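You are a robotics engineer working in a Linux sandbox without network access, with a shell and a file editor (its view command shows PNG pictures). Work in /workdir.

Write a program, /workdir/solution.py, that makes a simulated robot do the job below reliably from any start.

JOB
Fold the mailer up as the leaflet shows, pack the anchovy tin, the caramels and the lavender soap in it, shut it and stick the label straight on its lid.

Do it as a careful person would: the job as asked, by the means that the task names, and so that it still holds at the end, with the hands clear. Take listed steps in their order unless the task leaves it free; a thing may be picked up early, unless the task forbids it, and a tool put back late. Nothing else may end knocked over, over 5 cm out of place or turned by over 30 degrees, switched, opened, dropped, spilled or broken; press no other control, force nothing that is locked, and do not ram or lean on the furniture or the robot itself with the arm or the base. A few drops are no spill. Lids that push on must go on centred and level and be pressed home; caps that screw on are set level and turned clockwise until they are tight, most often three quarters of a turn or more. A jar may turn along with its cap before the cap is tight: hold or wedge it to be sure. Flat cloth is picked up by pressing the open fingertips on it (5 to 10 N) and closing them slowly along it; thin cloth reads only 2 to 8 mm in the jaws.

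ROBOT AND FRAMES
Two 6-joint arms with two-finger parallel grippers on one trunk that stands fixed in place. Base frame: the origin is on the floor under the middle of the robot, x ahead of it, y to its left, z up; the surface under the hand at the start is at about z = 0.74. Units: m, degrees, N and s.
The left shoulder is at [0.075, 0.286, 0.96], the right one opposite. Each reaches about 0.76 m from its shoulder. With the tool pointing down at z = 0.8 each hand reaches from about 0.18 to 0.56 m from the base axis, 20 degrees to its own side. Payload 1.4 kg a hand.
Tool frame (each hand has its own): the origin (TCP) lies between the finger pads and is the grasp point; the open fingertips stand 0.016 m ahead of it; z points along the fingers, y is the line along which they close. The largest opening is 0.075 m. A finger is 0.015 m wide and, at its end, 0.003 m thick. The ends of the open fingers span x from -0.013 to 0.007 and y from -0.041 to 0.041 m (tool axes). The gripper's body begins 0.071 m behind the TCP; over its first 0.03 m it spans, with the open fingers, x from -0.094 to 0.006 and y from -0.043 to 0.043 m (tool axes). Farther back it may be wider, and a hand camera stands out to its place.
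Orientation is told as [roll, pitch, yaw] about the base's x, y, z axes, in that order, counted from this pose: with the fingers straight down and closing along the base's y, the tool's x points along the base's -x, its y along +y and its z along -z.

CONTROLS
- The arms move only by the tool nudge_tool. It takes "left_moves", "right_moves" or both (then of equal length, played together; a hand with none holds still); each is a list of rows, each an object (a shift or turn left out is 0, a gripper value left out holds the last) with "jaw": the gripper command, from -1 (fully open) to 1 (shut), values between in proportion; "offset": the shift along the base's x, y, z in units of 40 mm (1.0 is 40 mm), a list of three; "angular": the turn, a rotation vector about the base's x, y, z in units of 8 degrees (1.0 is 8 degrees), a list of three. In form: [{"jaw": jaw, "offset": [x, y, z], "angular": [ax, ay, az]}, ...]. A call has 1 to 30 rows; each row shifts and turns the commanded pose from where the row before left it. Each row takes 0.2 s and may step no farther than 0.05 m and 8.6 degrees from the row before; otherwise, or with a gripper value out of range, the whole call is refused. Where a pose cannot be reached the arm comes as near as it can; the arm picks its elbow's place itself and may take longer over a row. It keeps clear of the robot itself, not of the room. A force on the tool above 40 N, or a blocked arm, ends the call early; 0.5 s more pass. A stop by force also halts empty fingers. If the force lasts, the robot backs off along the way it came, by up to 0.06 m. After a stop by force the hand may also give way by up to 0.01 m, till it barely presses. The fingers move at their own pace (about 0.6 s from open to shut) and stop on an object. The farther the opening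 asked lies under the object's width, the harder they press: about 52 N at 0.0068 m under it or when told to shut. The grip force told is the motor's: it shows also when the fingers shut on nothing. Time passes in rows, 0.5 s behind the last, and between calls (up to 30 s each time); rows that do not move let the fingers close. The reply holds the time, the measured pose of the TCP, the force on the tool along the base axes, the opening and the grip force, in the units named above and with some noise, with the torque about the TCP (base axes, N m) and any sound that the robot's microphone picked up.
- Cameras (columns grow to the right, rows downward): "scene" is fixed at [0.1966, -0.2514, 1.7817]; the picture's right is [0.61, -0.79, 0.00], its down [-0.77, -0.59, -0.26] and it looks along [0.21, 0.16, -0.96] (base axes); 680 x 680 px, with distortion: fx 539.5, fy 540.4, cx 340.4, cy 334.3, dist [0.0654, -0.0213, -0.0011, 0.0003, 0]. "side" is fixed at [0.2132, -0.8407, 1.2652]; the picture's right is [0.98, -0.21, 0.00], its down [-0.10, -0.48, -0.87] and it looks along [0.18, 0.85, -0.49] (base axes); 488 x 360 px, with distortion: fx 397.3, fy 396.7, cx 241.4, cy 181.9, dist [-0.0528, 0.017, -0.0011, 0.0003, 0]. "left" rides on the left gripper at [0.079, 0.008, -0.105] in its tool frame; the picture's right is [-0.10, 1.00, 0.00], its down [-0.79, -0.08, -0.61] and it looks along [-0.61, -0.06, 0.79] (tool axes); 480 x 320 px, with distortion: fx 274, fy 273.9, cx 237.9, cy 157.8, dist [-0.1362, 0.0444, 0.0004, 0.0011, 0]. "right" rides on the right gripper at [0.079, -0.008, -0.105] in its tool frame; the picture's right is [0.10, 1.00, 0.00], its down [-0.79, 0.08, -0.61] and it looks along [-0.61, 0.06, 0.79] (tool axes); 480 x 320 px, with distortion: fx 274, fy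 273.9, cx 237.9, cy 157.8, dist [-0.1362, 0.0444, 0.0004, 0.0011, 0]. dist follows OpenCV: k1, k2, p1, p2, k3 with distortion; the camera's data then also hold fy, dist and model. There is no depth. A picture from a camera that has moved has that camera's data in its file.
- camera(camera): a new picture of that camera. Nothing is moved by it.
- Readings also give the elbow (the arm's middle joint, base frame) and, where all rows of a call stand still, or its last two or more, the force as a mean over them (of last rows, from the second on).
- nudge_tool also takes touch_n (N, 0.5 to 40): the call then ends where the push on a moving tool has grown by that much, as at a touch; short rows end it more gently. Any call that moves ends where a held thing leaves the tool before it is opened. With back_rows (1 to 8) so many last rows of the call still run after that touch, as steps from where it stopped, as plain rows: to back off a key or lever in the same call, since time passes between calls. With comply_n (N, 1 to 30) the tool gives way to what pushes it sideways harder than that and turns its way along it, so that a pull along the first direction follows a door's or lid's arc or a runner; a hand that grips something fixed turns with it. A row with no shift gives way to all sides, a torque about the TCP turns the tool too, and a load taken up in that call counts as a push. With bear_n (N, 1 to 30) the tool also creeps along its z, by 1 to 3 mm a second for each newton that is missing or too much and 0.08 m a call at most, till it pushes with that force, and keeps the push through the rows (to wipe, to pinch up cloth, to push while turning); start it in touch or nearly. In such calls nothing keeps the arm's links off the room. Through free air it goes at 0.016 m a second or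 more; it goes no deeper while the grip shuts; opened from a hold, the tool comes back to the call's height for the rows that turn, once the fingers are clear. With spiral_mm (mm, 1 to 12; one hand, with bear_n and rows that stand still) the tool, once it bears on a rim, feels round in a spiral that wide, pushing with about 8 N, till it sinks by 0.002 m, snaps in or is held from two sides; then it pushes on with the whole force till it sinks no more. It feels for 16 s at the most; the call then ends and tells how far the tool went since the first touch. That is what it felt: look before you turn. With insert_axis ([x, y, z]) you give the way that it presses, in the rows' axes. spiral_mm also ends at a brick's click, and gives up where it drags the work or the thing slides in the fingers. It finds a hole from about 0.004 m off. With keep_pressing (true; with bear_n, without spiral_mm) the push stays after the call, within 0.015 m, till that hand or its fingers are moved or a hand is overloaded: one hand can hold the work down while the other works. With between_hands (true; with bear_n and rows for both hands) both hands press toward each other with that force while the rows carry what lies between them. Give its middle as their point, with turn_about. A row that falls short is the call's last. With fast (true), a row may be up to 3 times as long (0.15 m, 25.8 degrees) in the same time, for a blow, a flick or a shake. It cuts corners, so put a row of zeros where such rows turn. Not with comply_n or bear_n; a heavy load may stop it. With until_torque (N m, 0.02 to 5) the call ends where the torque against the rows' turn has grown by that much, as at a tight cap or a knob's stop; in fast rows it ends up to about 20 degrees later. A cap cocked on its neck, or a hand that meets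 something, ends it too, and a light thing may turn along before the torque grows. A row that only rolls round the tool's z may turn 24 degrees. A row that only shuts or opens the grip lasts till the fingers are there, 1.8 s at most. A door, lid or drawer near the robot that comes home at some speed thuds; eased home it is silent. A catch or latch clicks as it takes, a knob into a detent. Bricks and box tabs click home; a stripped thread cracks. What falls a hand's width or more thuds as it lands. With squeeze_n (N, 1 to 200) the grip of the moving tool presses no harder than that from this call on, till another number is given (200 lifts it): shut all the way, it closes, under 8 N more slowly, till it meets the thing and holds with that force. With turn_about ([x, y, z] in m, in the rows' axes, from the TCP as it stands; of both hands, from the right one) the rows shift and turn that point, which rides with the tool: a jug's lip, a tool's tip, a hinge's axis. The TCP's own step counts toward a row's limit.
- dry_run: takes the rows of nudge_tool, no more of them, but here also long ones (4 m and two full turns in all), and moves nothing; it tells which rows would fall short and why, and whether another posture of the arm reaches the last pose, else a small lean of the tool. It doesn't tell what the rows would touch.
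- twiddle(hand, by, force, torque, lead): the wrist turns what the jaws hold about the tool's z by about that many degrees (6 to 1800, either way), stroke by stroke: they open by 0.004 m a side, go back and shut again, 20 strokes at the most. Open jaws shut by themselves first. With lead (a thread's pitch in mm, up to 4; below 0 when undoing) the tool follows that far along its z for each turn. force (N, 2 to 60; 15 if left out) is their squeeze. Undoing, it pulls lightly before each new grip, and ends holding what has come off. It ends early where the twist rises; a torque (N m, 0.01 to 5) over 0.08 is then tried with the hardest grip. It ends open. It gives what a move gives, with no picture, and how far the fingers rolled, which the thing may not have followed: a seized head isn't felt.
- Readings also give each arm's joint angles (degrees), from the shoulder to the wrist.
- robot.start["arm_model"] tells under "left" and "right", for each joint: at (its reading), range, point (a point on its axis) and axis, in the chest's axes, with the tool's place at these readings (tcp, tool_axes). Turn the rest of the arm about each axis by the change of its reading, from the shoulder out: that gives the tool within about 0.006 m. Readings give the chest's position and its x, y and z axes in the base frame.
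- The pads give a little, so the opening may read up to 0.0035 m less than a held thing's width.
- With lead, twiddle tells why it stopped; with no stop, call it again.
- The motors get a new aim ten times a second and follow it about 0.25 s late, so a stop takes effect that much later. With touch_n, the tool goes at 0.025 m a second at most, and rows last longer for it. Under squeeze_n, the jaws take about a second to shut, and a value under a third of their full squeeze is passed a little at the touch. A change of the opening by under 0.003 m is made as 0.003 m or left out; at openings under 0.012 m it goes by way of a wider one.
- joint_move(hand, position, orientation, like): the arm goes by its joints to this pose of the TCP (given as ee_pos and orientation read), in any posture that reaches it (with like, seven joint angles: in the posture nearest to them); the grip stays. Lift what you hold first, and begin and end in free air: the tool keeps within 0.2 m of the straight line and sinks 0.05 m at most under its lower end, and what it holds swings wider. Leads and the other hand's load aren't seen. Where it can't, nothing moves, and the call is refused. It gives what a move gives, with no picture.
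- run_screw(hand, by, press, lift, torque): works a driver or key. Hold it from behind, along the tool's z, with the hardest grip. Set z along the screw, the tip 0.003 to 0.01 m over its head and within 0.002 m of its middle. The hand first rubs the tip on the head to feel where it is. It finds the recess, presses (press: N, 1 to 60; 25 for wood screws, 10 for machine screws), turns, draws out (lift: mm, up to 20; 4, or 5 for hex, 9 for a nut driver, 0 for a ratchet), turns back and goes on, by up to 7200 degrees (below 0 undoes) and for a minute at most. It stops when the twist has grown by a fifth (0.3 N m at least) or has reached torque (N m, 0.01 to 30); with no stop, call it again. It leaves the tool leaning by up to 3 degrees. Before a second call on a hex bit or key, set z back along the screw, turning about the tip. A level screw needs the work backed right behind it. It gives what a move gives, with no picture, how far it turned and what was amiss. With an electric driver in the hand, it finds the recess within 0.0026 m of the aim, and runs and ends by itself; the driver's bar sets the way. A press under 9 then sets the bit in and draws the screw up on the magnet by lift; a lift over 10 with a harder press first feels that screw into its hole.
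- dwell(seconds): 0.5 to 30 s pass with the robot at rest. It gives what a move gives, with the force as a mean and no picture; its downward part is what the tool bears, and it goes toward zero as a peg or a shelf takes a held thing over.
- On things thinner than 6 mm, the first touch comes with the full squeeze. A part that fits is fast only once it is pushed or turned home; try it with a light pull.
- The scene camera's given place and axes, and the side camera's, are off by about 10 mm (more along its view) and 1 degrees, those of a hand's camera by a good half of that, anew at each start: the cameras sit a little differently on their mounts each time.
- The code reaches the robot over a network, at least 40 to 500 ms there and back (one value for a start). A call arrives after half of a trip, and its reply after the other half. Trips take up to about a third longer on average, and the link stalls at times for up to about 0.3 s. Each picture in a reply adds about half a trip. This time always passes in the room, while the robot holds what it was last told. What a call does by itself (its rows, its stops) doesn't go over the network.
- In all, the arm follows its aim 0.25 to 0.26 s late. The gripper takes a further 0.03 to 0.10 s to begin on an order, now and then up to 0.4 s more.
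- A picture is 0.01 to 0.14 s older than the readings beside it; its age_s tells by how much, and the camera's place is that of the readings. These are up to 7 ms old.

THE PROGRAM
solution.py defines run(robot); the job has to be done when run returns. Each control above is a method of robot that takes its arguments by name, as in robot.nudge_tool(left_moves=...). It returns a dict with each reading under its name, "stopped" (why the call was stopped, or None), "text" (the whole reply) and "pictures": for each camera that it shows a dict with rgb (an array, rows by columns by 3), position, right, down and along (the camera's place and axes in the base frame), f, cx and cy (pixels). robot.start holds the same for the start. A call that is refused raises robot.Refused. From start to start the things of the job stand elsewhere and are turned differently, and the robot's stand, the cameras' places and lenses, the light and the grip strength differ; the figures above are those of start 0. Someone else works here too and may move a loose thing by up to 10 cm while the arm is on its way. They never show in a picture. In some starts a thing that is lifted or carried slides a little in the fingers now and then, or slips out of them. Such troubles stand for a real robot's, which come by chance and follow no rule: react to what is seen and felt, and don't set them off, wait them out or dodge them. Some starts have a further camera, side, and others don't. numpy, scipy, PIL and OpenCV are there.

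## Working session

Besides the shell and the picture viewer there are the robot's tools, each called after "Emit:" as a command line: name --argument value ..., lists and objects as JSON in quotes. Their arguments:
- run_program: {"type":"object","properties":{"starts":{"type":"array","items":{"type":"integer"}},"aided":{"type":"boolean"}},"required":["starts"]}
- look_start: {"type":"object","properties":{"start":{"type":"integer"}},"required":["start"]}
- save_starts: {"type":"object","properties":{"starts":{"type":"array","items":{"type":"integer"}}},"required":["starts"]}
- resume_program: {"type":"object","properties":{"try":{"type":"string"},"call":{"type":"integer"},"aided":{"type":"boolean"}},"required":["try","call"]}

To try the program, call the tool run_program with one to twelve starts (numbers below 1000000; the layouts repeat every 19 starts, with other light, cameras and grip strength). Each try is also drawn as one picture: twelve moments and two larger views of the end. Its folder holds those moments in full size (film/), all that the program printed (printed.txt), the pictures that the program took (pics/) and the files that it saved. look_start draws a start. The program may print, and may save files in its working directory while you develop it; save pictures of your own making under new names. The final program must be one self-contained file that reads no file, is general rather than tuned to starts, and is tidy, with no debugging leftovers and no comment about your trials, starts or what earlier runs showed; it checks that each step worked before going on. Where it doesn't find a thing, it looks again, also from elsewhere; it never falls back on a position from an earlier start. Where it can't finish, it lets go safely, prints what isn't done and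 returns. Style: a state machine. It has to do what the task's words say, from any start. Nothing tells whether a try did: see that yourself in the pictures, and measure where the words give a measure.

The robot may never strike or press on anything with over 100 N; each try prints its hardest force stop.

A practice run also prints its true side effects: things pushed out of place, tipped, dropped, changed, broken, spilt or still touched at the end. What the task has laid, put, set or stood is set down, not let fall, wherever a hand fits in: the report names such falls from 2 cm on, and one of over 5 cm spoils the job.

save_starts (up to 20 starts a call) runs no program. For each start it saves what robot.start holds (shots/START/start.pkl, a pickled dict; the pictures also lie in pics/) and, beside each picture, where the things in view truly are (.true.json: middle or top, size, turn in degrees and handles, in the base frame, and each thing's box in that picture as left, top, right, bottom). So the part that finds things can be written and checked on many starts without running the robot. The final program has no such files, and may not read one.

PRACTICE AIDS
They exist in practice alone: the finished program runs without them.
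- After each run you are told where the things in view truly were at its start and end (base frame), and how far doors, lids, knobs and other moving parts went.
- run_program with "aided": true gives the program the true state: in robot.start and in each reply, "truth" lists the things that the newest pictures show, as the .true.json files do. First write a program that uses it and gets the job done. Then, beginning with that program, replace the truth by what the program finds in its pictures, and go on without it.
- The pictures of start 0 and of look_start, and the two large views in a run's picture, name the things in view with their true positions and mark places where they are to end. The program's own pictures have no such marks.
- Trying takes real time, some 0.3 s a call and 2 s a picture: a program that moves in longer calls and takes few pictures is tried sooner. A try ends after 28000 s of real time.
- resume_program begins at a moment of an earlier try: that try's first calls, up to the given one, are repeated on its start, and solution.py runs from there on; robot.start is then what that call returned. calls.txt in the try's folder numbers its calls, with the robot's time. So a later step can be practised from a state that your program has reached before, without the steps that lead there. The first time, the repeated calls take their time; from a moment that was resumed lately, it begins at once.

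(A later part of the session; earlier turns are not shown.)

```bash
cd /workdir; wc -l src/*.py dev/*.py; cat src/a_motion.py
```

```text
   402 src/a_motion.py
    51 src/b_mailer.py
   128 src/c_room.py
   438 src/d_fold.py
    56 src/e_pack.py
    94 src/f_lid.py
    43 dev/aid.py
    13 dev/an1.py
    17 dev/an2.py
    22 dev/an3.py
    36 dev/an4.py
    22 dev/an5.py
    15 dev/an6.py
    14 dev/an7.py
    23 dev/cal5.py
    63 dev/check.py
    53 dev/coll.py
    10 dev/coll2.py
     7 dev/crop.py
    50 dev/devrun.py
    56 dev/dry.py
    13 dev/exp_walls.py
    53 dev/kin.py
    26 dev/lay.py
    14 dev/lay2.py
    24 dev/lib_dev.py
     8 dev/logv.py
    17 dev/mont.py
    34 dev/o_back.py
    25 dev/o_ear.py
    19 dev/o_hold.py
    25 dev/o_label.py
    14 dev/o_tuck.py
    14 dev/o_tuck2.py
    18 dev/o_wing.py
    14 dev/opt.py
    17 dev/ov.py
    48 dev/rig.py
    11 dev/t1.py
    28 dev/t10.py
    12 dev/t11.py
    21 dev/t12.py
    20 dev/t13.py
    18 dev/t14.py
    25 dev/t15.py
     6 dev/t16.py
     5 dev/t17.py
     6 dev/t18.py
    23 dev/t2.py
    16 dev/t3.py
    21 dev/t4.py
     6 dev/t5.py
     8 dev/t6.py
     9 dev/t7.py
    18 dev/t8.py
    25 dev/t9.py
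    83 dev/vis0.py
  2357 total
import re

import numpy as np
import cv2
from scipy.optimize import least_squares
from scipy.spatial.transform import Rotation

HANDS = ("left", "right")
SIDE = {"left": 1.0, "right": -1.0}
OTHER = {"left": "right", "right": "left"}
TABLE = 0.74
OPEN, SHUT = -1.0, 1.0


class Trouble(Exception):
    """A step that could not be done."""


# ---------------------------------------------------------------- geometry

def unit(v):
    v = np.asarray(v, float)
    return v / np.linalg.norm(v)


def turn(v):
    """Rotation matrix of a rotation vector."""
    return cv2.Rodrigues(np.asarray(v, float))[0]


def rx(degrees):
    return turn([np.radians(degrees), 0, 0])


def ry(degrees):
    return turn([0, np.radians(degrees), 0])


def rz(degrees):
    return turn([0, 0, np.radians(degrees)])


def frame(p=(0, 0, 0), R=np.eye(3)):
    T = np.eye(4)
    T[:3, :3] = R
    T[:3, 3] = p
    return T


def inverse(T):
    return frame(-T[:3, :3].T @ T[:3, 3], T[:3, :3].T)


def place(T, points):
    return np.asarray(points, float) @ T[:3, :3].T + T[:3, 3]


def gap(A, B):
    """Shift and rotation vector that lead from pose B to pose A."""
    R = A[:3, :3] @ B[:3, :3].T
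    axis = np.array([R[2, 1] - R[1, 2], R[0, 2] - R[2, 0], R[1, 0] - R[0, 1]]) / 2
    sine = np.sqrt(axis @ axis)
    angle = np.arctan2(sine, (np.trace(R) - 1) / 2)
    if angle > 3.0:
        return np.r_[A[:3, 3] - B[:3, 3], Rotation.from_matrix(R).as_rotvec()]
    return np.r_[A[:3, 3] - B[:3, 3], axis * (angle / sine if sine > 1e-9 else 1.0)]


def moved(T, step):
    return frame(T[:3, 3] + step[:3], turn(step[3:]) @ T[:3, :3])


def shifted(T, shift):
    return frame(T[:3, 3] + shift, T[:3, :3])


def wrap(degrees, period=360.0):
    return (degrees + period / 2) % period - period / 2


def heading(T):
    return np.degrees(np.arctan2(T[1, 0], T[0, 0]))


def on_table(x, y, yaw):
    return frame([x, y, TABLE], rz(yaw))


DOWN = np.diag([-1.0, 1.0, -1.0])
TIP = np.array([0.001, 0.0, 0.016])


def aim(yaw=0.0, ahead=0.0, leftward=0.0):
    """Tool axes: fingers down, turned by yaw, then swung so that they point ahead and to the left."""
    return turn(np.radians([leftward, -ahead, 0])) @ rz(yaw) @ DOWN


def tip_at(point, R, tip=TIP):
    """The tool pose that puts a point of the tool, by default its tip, on a point."""
    return frame(np.asarray(point, float) - R @ tip, R)


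def attitude(R):
    """The angles of aim that give these tool axes."""
    axis = np.cross([0, 0, -1.0], R[:, 2])
    sine = np.linalg.norm(axis)
    swing = axis * (np.arctan2(sine, -R[2, 2]) / sine if sine > 1e-9 else 1.0)
    return np.array([heading(turn(-swing) @ R @ DOWN), -np.degrees(swing[1]), np.degrees(swing[0])])


def line(A, B, step=0.03, swing=5.0):
    """Poses from A to B with the tip on a straight line; the wrist never turns round the back."""
    a, b = place(A, TIP), place(B, TIP)
    first, change = attitude(A[:3, :3]), attitude(B[:3, :3]) - attitude(A[:3, :3])
    n = int(max(1, np.ceil(np.linalg.norm(b - a) / step), np.ceil(np.linalg.norm(change * [0.7, 1, 1]) / swing)))
    return [tip_at(a + (b - a) * k / n, aim(*(first + change * k / n))) for k in range(1, n + 1)]


# ---------------------------------------------------------------- arms

JOINTS = [0, 1, 3, 4, 5, 6]
FRICTION = np.radians([0.35, 1.35, 1.15, 0.85, 0.8, 0.85])
SAG = np.radians([0.0, 0.0, 0.3, -0.1, 0.0, 0.0])
STIFFNESS = np.array([80.0, 80, 80, 10, 10, 10])
WRIST_SAG = np.radians([0, 0, 0, 1.0, 1.5, 0])
# Errors of an arm: joint zeros, gear ratios, give under weight, backlash, foot, camera mount.
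ERROR_SIZES = np.r_[[0.03] * 6, [0.012] * 6, [0, 0.002, 0.003, 0.01, 0.01, 0], [0.002] * 6,
                    [0.003] * 3, [0.006] * 3, [0.005] * 3, [0.01] * 3] + 1e-9


class Arm:
    """Kinematics of one arm, its calibration, and the state of its command."""

    contact = TIP
    adrift = False

    def __init__(self, name, start):
        model, chest = start["arm_model"][name], np.array(start["chest position"])
        self.name = name
        self.zero = np.radians(model["at"])[JOINTS]
        self.limits = np.radians(model["range"])[JOINTS]
        self.points = np.array(model["point"])[JOINTS] + chest
        self.axes = np.array([unit(model["axis"][j]) for j in JOINTS])
        self.tool = frame(model["tcp"] + chest, Rotation.from_matrix(np.transpose(model["tool_axes"])).as_matrix())
        self.middle = np.radians([30, 35, 85, 55, 90, 0])
        self.errors = np.zeros(len(ERROR_SIZES))
        self.lead = np.c_[-SAG, FRICTION]
        self.doubt = np.tile(np.eye(2) * np.radians(0.4) ** 2, (6, 1, 1))
        self.read(start)
        self.restart()

    def chain(self, q):
        R, t = np.eye(3), np.zeros(3)
        points, axes = np.empty((6, 3)), np.empty((6, 3))
        for j in range(6):
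            points[j], axes[j] = R @ self.points[j] + t, R @ self.axes[j]
            R = R @ turn(self.axes[j] * (q[j] - self.zero[j]))
            t = points[j] - R @ self.points[j]
        return frame(t, R) @ self.tool, points, axes

    def jacobian(self, q):
        T, points, axes = self.chain(q)
        r = T[:3, 3] - points
        return T, np.vstack([(axes[:, [1, 2, 0]] * r[:, [2, 0, 1]] - axes[:, [2, 0, 1]] * r[:, [1, 2, 0]]).T, axes.T])

    def weight(self, q):
        """Rough torque of the arm's weight about each joint."""
        T, points, axes = self.chain(q)
        centres = np.vstack([points[0], (points[1:5] + points[2:6]) / 2, place(T, [-0.035, 0, -0.11])])
        masses = 9.81 * np.array([0, 1.4, 1.0, 0.45, 0.4, 0.7])
        moments = np.cumsum((centres * masses[:, None])[::-1], 0)[::-1] - points * np.cumsum(masses[::-1])[::-1, None]
        return axes[:, 1] * moments[:, 0] - axes[:, 0] * moments[:, 1]

    def joint_errors(self, errors, q, weight, play):
        return errors[:6] + errors[6:12] * (q - self.middle) + errors[12:18] * weight + errors[18:24] * play

    def true_pose(self, errors, q, weight, play):
        foot = frame(errors[24:27], turn(errors[27:30]))
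        return foot @ self.chain(q + self.joint_errors(errors, q, weight, play))[0]

    def solve(self, T, q):
        """Joint readings, near q, at which the tool truly has the pose T; None if there are none."""
        e = self.errors
        T = inverse(frame(e[24:27], turn(e[27:30]))) @ T
        scale = np.array([1, 1, 1, 0.2, 0.2, 0.2])
        q = q + self.joint_errors(e, q, self.weight(q), 0)
        for _ in range(30):
            now, J = self.jacobian(q)
            miss, J = gap(T, now) * scale, J * scale[:, None]
            if miss @ miss < 1e-9:
                return q - self.joint_errors(e, q - e[:6], self.weight(q), 0)
            dq = np.linalg.solve(J.T @ J + 1e-6 * np.eye(6), J.T @ miss)
            q = q + dq * min(1.0, 0.4 / np.abs(dq).max())
        return None

    def room(self, q):
        """Degrees left to the nearest joint limit, or to the stretched elbow."""
        if q is None:
            return -90.0
        return np.degrees(min((q - self.limits[:, 0]).min(), (self.limits[:, 1] - q).min(), q[2] - np.radians(28)))

    def read(self, reply):
        R = Rotation.from_euler("xyz", reply[self.name + "_orientation"], degrees=True).as_matrix() @ DOWN
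        self.read_pose = frame(reply[self.name + "_ee_pos"], R)
        q = np.radians(reply[self.name + "_joint angles"])[JOINTS]
        T, J = self.jacobian(q)
        trust = np.array([10, 10, 10, 1, 1, 1.0])
        J = J * trust[:, None]
        self.q = q + np.linalg.solve(J.T @ J + np.eye(6), J.T @ (gap(self.read_pose, T) * trust))
        self.opening = reply[self.name + "_opening"]
        self.force = np.array(reply[self.name + "_ft_force"])

    @property
    def pose(self):
        return self.true_pose(self.errors, self.q, self.weight(self.q), self.play)

    @property
    def tip(self):
        return place(self.pose, TIP)

    def restart(self):
        """Take the command to stand where the arm is."""
        self.command, self.goal_q = self.read_pose.copy(), self.q.copy()
        self.play, self.push, self.before = np.zeros(6), np.zeros(3), self.q.copy()
        self.goal = self.pose

    def wanted(self):
        return self.goal_q - self.errors[18:24] * self.play

    def order(self):
        """The command that leads the joints by their friction, their sag and the push that is asked."""
        q = self.wanted()
        lead = self.lead[:, 0] + self.play * self.lead[:, 1] - WRIST_SAG * self.weight(q)
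        q = q + lead + self.levers(q).T @ self.push / STIFFNESS
        return self.chain(np.clip(q, self.limits[:, 0] + 0.04, self.limits[:, 1] - 0.04))[0]

    def levers(self, q):
        T, points, axes = self.chain(q)
        return np.cross(axes, place(T, self.contact) - points).T

    def felt(self):
        """The force with which the tip pushes, from how far the joints are held back."""
        levers = self.levers(self.q)
        torque = (self.wanted() - self.q) * STIFFNESS + levers.T @ self.push
        trust = 1 / (FRICTION * STIFFNESS)
        return np.linalg.lstsq(levers.T * trust[:, None], torque * trust, rcond=None)[0]

    def plan(self, path, push=None):
        """The commands for a path of true poses; push is one force to ramp to, or one for each pose."""
        push = np.zeros(3) if push is None else np.asarray(push, float)
        pushes = push if push.ndim == 2 else np.linspace(self.push, push, len(path) + 1)[1:]
        joints, q = [], self.goal_q
        for T in path:
            q = self.solve(T, q)
            if self.room(q) < 1.5:
                raise Trouble(f"the {self.name} hand can't reach {np.round(T[:3, 3], 3)}")
            joints.append(q)
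        commands = []
        for T, q, self.push in zip(path, joints, pushes):
            self.play = np.clip(self.play + (q - self.goal_q) / np.radians(0.15), -1, 1)
            self.goal, self.goal_q = T, q
            commands.append(self.order())
        return commands

    def learn(self):
        """After a move in free air: refine by how much each joint has to be led."""
        miss, went = self.wanted() - self.q, self.q - self.before
        drift = np.radians(0.04 + 0.15 * min(1.0, np.abs(went).max() / 0.3)) ** 2
        for j in range(6):
            self.doubt[j] += np.eye(2) * drift
            sliding = went[j] * self.play[j] > np.radians(0.15)
            if abs(self.play[j]) > 0.9 and (sliding or miss[j] * self.play[j] > 0) and abs(miss[j]) < 0.05:
                row = np.array([1.0, self.play[j]])
                gain = self.doubt[j] @ row / (row @ self.doubt[j] @ row + np.radians(0.13) ** 2)
                self.lead[j] = np.clip(self.lead[j] + gain * miss[j], [-0.017, 0.0], [0.017, 0.044])
                self.doubt[j] -= np.outer(gain, row @ self.doubt[j])

    def correct(self):
        """The command that takes up what the joints still lack."""
        miss = self.wanted() - self.q
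        self.play = np.where(np.abs(miss) > np.radians([0.1, 0.15, 0.15, 0.25, 0.25, 0.4]), np.sign(miss), self.play)
        return self.order()

    def miss(self):
        return gap(self.goal, self.pose)


class Hands:
    """Moves both arms along paths of true tool poses."""

    carrying = False

    def __init__(self, robot):
        self.robot = robot
        self.arms = {h: Arm(h, robot.start) for h in HANDS}
        self.reply = robot.start
        self.heard = ""

    def __getitem__(self, hand):
        return self.arms[hand]

    def call(self, tool, **arguments):
        reply = getattr(self.robot, tool)(**arguments)
        if "left_ee_pos" in reply:
            self.reply = reply
            self.heard += "".join(row for row in reply["text"].splitlines() if row.startswith("heard"))
            for arm in self.arms.values():
                arm.read(reply)
        return reply

    def send(self, commands, jaws=None, free=False, **options):
        """Play lists of commands, one for each hand that moves; free says that they end in free air.

        Gives the reason of a stop. Card that springs from between the fingers is none: the move goes on.
        """
        count = max(len(c) for c in commands.values())
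        commands = {h: c + c[-1:] * (count - len(c)) for h, c in commands.items()}
        jaws = {h: np.pad(np.atleast_1d(j), (0, count), "edge") for h, j in (jaws or {}).items() if j is not None}
        rows, sources = {h: [] for h in commands}, []
        for h in commands:
            self[h].before = self[h].q.copy()
        for k in range(count):
            steps = {h: gap(c[k], self[h].command) for h, c in commands.items()}
            parts = int(max(max(np.linalg.norm(s[:3]) / 0.048, np.linalg.norm(s[3:]) / 0.145) for s in steps.values())) + 1
            sources += [k] * parts
            for h, s in steps.items():
                row = {"offset": (s[:3] / parts / 0.04).tolist(), "angular": (np.degrees(s[3:]) / parts / 8).tolist()}
                rows[h] += [{**row, "jaw": float(jaws[h][k])} if h in jaws else row] * parts
                self[h].command = moved(self[h].command, s)
        for first in range(0, len(sources), 30):
            reply = self.call("nudge_tool", **{h + "_moves": r[first:first + 30] for h, r in rows.items()}, **options)
            stop = reply["stopped"]
            for arm in self.arms.values():
                arm.adrift |= bool(stop)
            if stop and "left the tool" in stop and not self.carrying:
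                row = re.search(r"row (\d+)", stop)
                k = sources[min(first + (int(row[1]) if row else 30), len(sources)) - 1]
                rest = {h: commands[h][k:] if h in commands else [self[h].command] for h in HANDS}
                for arm in self.arms.values():
                    arm.command = arm.read_pose.copy()
                return self.send(rest, {h: j[k:] for h, j in jaws.items()}, **options)
            if stop or "out of reach" in reply["text"]:
                for h in HANDS if stop else rows:
                    self[h].restart()
                if not stop:
                    raise Trouble("an arm fell short of its path")
                return stop
        for h in rows:
            if free and not self[h].adrift:
                self[h].learn()
        return None

    def anchor(self, hand):
        """In free air: make sure that the command stands where it is thought to."""
        arm = self[hand]
        angles = Rotation.from_matrix(arm.command[:3, :3] @ DOWN).as_euler("xyz", degrees=True)
        try:
            self.call("joint_move", hand=hand, position=arm.command[:3, 3].tolist(), orientation=angles.tolist(),
                      like=self.reply[hand + "_joint angles"])
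            arm.adrift = False
        except self.robot.Refused:
            arm.adrift = True

    def follow(self, paths, jaws=None, rest=0, pushes=None, **options):
        commands = {h: self[h].plan(path, (pushes or {}).get(h)) for h, path in paths.items()}
        return self.send({h: c + c[-1:] * rest for h, c in commands.items()}, jaws, **options)

    def go(self, hand, *poses, step=0.03, jaw=None, rest=0, push=None, **options):
        """Straight lines through the poses."""
        path = [self[hand].goal]
        for T in poses:
            path += line(path[-1], T, step)
        return self.follow({hand: path[1:]}, {hand: jaw}, rest, {hand: push}, **options)

    def press(self, hand, push, rows=3):
        """Stay, and push with this force."""
        return self.follow({hand: [self[hand].goal] * rows}, pushes={hand: push})

    def settle(self, hand, within=0.0012, tries=3):
        """In free air: correct the command till the tip is where it should be."""
        arm = self[hand]
        for _ in range(tries):
            miss = arm.miss()
            if np.linalg.norm(miss[:3]) < within and np.linalg.norm(miss[3:]) < 0.015:
                break
            self.send({hand: [arm.correct()] * 2}, free=True)

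    def limber(self):
        """Rock all joints a little, to learn their friction."""
        middle = {h: self[h].goal_q.copy() for h in HANDS}
        for sign in (1, -1, 1, -1):
            paths = {}
            for h, arm in self.arms.items():
                end = middle[h] + sign * np.radians([2, 2, -2, 2, 2, 2])
                paths[h] = [arm.true_pose(arm.errors, q, arm.weight(q), 0) for q in np.linspace(arm.goal_q, end, 5)[1:]]
            self.follow(paths, rest=1, free=True)

    def grip(self, hand, jaw, **options):
        return self.send({hand: [self[hand].command] * 2}, {hand: jaw}, **options)

    def picture(self, camera):
        return self.call("camera", camera=camera)["pictures"][camera]
```

```bash
cd /workdir; cat src/b_mailer.py src/c_room.py
```

```text
# ---------------------------------------------------------------- the mailer
# Its own frame: origin under the middle of the floor panel, x toward the lid, y to the left, z up.

CARD = 0.0028
UP = np.array([0.0, 0.0, 1.0])


def mirrored(half):
    return half + [(x, -y) for x, y in half[::-1]]


def cut_blank():
    """Each panel as (parent, point on its crease, direction away from the crease, outline on the flat blank)."""
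    notch = [(-120.8 + 11 * np.cos(a), 11 * np.sin(a)) for a in np.radians([22, 56, 90])]
    tuck = [(236.8, 81.5), (274, 81.5), (286, 77), (292.8, 62)]
    ear = [(61, 95), (61, 148), (103.5, 148), (117.8, 122.5), (119, 95)]
    wing = [(124, 87.5), (128, 100), (136.8, 112), (173.5, 140), (210.5, 140), (229.5, 87.5)]
    panels = {
        "floor": (None, (0, 0), (1, 0), mirrored([(-59, 98.3), (59, 98.3)])),
        "front": ("floor", (-59, 0), (-1, 0), mirrored(notch + [(-120.8, 95), (-59, 95)])),
        "back": ("floor", (59, 0), (1, 0), mirrored([(59, 95), (122.2, 95)])),
        "lid": ("back", (122.2, 0), (1, 0), mirrored([(122.2, 87.5), (236.8, 87.5)])),
        "tuck": ("lid", (236.8, 0), (1, 0), mirrored(tuck)),
    }
    for hand, s in SIDE.items():
        sided = {
            "front ear": ("front", 95, [(-x, y) for x, y in ear]),
            "back ear": ("back", 95, ear),
            "wing": ("lid", 87.5, wing),
            "outer": ("floor", 98.3, [(-59.8, 98.3), (-59.8, 161.3), (59.8, 161.3), (59.8, 98.3)]),
            "top": (hand + " outer", 161.3, [(-56, 161.3), (-56, 168.2), (56, 168.2), (56, 161.3)]),
            "inner": (hand + " top", 168.2, [(-56, 168.2), (-53, 227), (53, 227), (56, 168.2)]),
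        }
        for name, (parent, crease, outline) in sided.items():
            panels[f"{hand} {name}"] = (parent, (0, s * crease), (0, s), [(x, s * y) for x, y in outline])
    return {name: (parent, np.r_[np.array(point) / 1000, CARD / 2], np.r_[out, 0.0], np.array(outline) / 1000)
            for name, (parent, point, out, outline) in panels.items()}


PANELS = cut_blank()


def folded(angles):
    """For each panel, the pose that takes points of the flat blank to their folded place."""
    poses = {None: np.eye(4)}
    for name, (parent, point, out, _) in PANELS.items():
        R = turn(np.array([out[1], -out[0], 0]) * np.radians(angles.get(name, 0.0)))
        poses[name] = poses[parent] @ frame(point - R @ point, R)
    return poses


# ---------------------------------------------------------------- keeping clear

def arm_balls():
    """Balls that cover an arm: link, place, radius and which way the ball goes with the jaws."""
    balls = [(0, x, 0, 0.007, 0.05, 0) for x in (-0.2, -0.165, -0.125, -0.085, -0.045)]
    balls += [(0, -0.25, 0, -0.044, 0.066, 0), (1, -0.036, 0, 0.027, 0.047, 0), (1, 0.07, 0, -0.067, 0.031, 0),
              (1, 0.045, 0, -0.03, 0.035, 0), (1, 0.03, 0, -0.04, 0.03, 0), (1, 0.04, 0, -0.074, 0.033, 0),
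              (2, 0, 0, -0.03, 0.03, 0), (3, -0.044, 0, -0.14, 0.031, 0), (3, -0.044, 0, -0.11, 0.031, 0),
              (3, 0.088, 0, -0.115, 0.025, 0), (3, 0.04, 0, -0.125, 0.012, 0)]
    pairs = [(1, 0, 0.012, 0, 0.033, 0), (3, -0.1, 0.034, -0.099, 0.013, 0), (3, -0.085, 0.035, -0.105, 0.016, 0),
             (3, -0.044, 0.04, -0.1, 0.014, 0)]
    pairs += [(3, x, y, -0.086, 0.015, 0) for x in (-0.08, -0.056, -0.032, -0.009) for y in (0.01, 0.029)]
    for z, thick in ((-0.06, 0.024), (-0.045, 0.017), (-0.03, 0.011), (-0.018, 0.008), (-0.008, 0.006), (0.002, 0.0045), (0.01, 0.0035)):
        r = max(thick / 2, 0.003)
        back = np.interp(z, [-0.058, -0.03, 0.016], [-0.094, -0.047, -0.005]) + 1.3 * r
        count = int((0.007 - back) / max(1.5 * r, 0.008)) + 2
        pairs += [(3, x, thick - r, z, r, 1) for x in np.linspace(0.007 - r, min(back, 0.007 - r), count)]
    return np.array(balls + pairs + [(k, x, -y, z, r, -j) for k, x, y, z, r, j in pairs])


BALLS = arm_balls()
RADII = BALLS[:, 4]


def balls_at(arm, q, opening):
    T, points, axes = arm.chain(q)
    fore = points[3] - points[2]
    fore = turn(axes[3] * 0.24) @ unit(fore - axes[3] * (fore @ axes[3]))
    links = np.array([frame(points[3], np.c_[fore, axes[3], np.cross(fore, axes[3])]),
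                      frame(points[3], np.c_[-axes[4], axes[3], np.cross(-axes[4], axes[3])]),
                      frame(points[5], np.c_[-axes[4], np.cross(axes[5], -axes[4]), axes[5]]), T])[BALLS[:, 0].astype(int)]
    local = BALLS[:, 1:4] + np.outer(BALLS[:, 5], [0, opening / 2, 0])
    return np.einsum("nij,nj->ni", links[:, :3, :3], local) + links[:, :3, 3]


def off_outline(points, outline):
    """How far points lie outside an outline, seen from above."""
    sides = np.roll(outline, -1, 0) - outline
    v = points[:, None, :2] - outline
    along = np.clip((v * sides).sum(-1) / (sides * sides).sum(-1), 0, 1)
    distance = np.sqrt(((v - along[..., None] * sides) ** 2).sum(-1).min(1))
    crossed = ((v[..., 1] < 0) != (v[..., 1] < sides[:, 1])) & (v[..., 0] * abs(sides[:, 1]) < sides[:, 0] * abs(v[..., 1]) * np.sign(v[..., 1] * sides[:, 1]))
    return np.where(crossed.sum(1) % 2, 0.0, distance)


def rectangle(length, width):
    return np.array([(1, 1), (-1, 1), (-1, -1), (1, -1)]) * [length / 2, width / 2]


class Slab:
    """An outline with a thickness, standing on the x-y plane of a pose."""

    def __init__(self, pose, outline, thickness):
        self.pose, self.outline, self.thickness, self.back = pose, np.asarray(outline, float), thickness, inverse(pose)

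    def distance(self, points):
        local = place(self.back, points)
        return np.hypot(off_outline(local, self.outline), np.maximum(0, abs(local[:, 2] - self.thickness / 2) - self.thickness / 2))


def off_robot(balls):
    """Room between balls and the robot's trunk and shoulders."""
    out = np.c_[balls[:, 0] - 0.16, np.maximum(balls[:, 2] - 0.865, 0.79 - balls[:, 2])]
    trunk = np.linalg.norm(np.maximum(out, 0), axis=1) + np.minimum(out.max(1), 0)
    shoulder = np.linalg.norm(np.c_[balls[:, 0] - 0.065, abs(balls[:, 1]) - 0.3, np.maximum(balls[:, 2] - 0.96, 0)], axis=1) - 0.055
    return np.minimum(trunk, shoulder) - RADII


class Router:
    """Finds ways for one arm between slabs, the table, the robot and the other arm."""

    def __init__(self, hands, hand, slabs, opening, load=None):
        self.arm, self.slabs, self.opening, self.load = hands[hand], slabs, opening, load
        other = hands[OTHER[hand]]
        self.other = balls_at(other, other.goal_q, other.opening)

    def room(self, T, q):
        """The least room (m) that is left at a pose, with a degree of a joint counted as 3 mm; and the joints there."""
        q = self.arm.solve(T, q)
        room = (self.arm.room(q) - 2) * 0.003
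        if room < 0:
            return room, q
        balls, radii = balls_at(self.arm, q, self.opening), RADII
        between = np.linalg.norm(balls[:, None] - self.other, axis=-1) - radii[:, None] - radii
        room = min(room, off_robot(balls).min() - 0.008, between.min() - 0.008, (balls[:, 2] - radii).min() - TABLE + 0.02)
        if self.load is not None:
            balls, radii = np.vstack([balls, place(T, self.load)]), np.r_[radii, [0.009] * len(self.load)]
        return min([room] + [(slab.distance(balls) - radii).min() for slab in self.slabs]), q

    def along(self, poses, enough):
        """The least room on straight lines through the poses; the search ends where it is not enough."""
        least, q = 1.0, self.arm.goal_q
        for A, B in zip(poses, poses[1:]):
            for T in line(A, B, 0.025, 9.0):
                room, q = self.room(T, q)
                least = min(least, room)
                if least < enough:
                    return least
        return least

    def route(self, goal, margin=0.02):
        """Poses that lead to the goal."""
        start, s = self.arm.goal, SIDE[self.arm.name]
        last = self.room(goal, self.arm.middle)[0]
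        if last < -0.01:
            raise Trouble(f"the {self.arm.name} hand has no room at {np.round(goal[:3, 3], 3)}")
        need = min(margin, self.room(start, self.arm.goal_q)[0] - 0.003, last - 0.003)
        ends = np.array([np.r_[place(T, TIP), attitude(T[:3, :3])] for T in (start, goal)])
        home = np.array([0.3, s * 0.28, TABLE + 0.13, 0, 12, 0])
        ways = [[], [np.r_[home[:3], ends[1, 3:]]], [np.r_[home[:3], ends[0, 3:]]], [home], list(ends + [0, 0, 0.05, 0, 0, 0])]
        chance = np.random.default_rng(0)
        for k in range(150):
            count = 1 if k < 60 else 2
            middles = [ends[0] + (ends[1] - ends[0]) * (j + chance.uniform(0.1, 0.9)) / count for j in range(count)]
            ways.append([m + [-0.02, s * 0.04, 0.04, 0, 5, 0] + chance.normal(0, [0.05, 0.08, 0.04, 30, 12, 12]) for m in middles])
        best, most = None, -0.005
        for way in ways:
            poses = [tip_at(v[:3], aim(*v[3:])) for v in way] + [goal]
            room = self.along([start] + poses, most)
            if room > most:
                best, most = poses, room
            if most >= need:
                break
        if best is None:
            raise Trouble(f"the {self.arm.name} hand finds no way to {np.round(goal[:3, 3], 3)}")
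        return best
```

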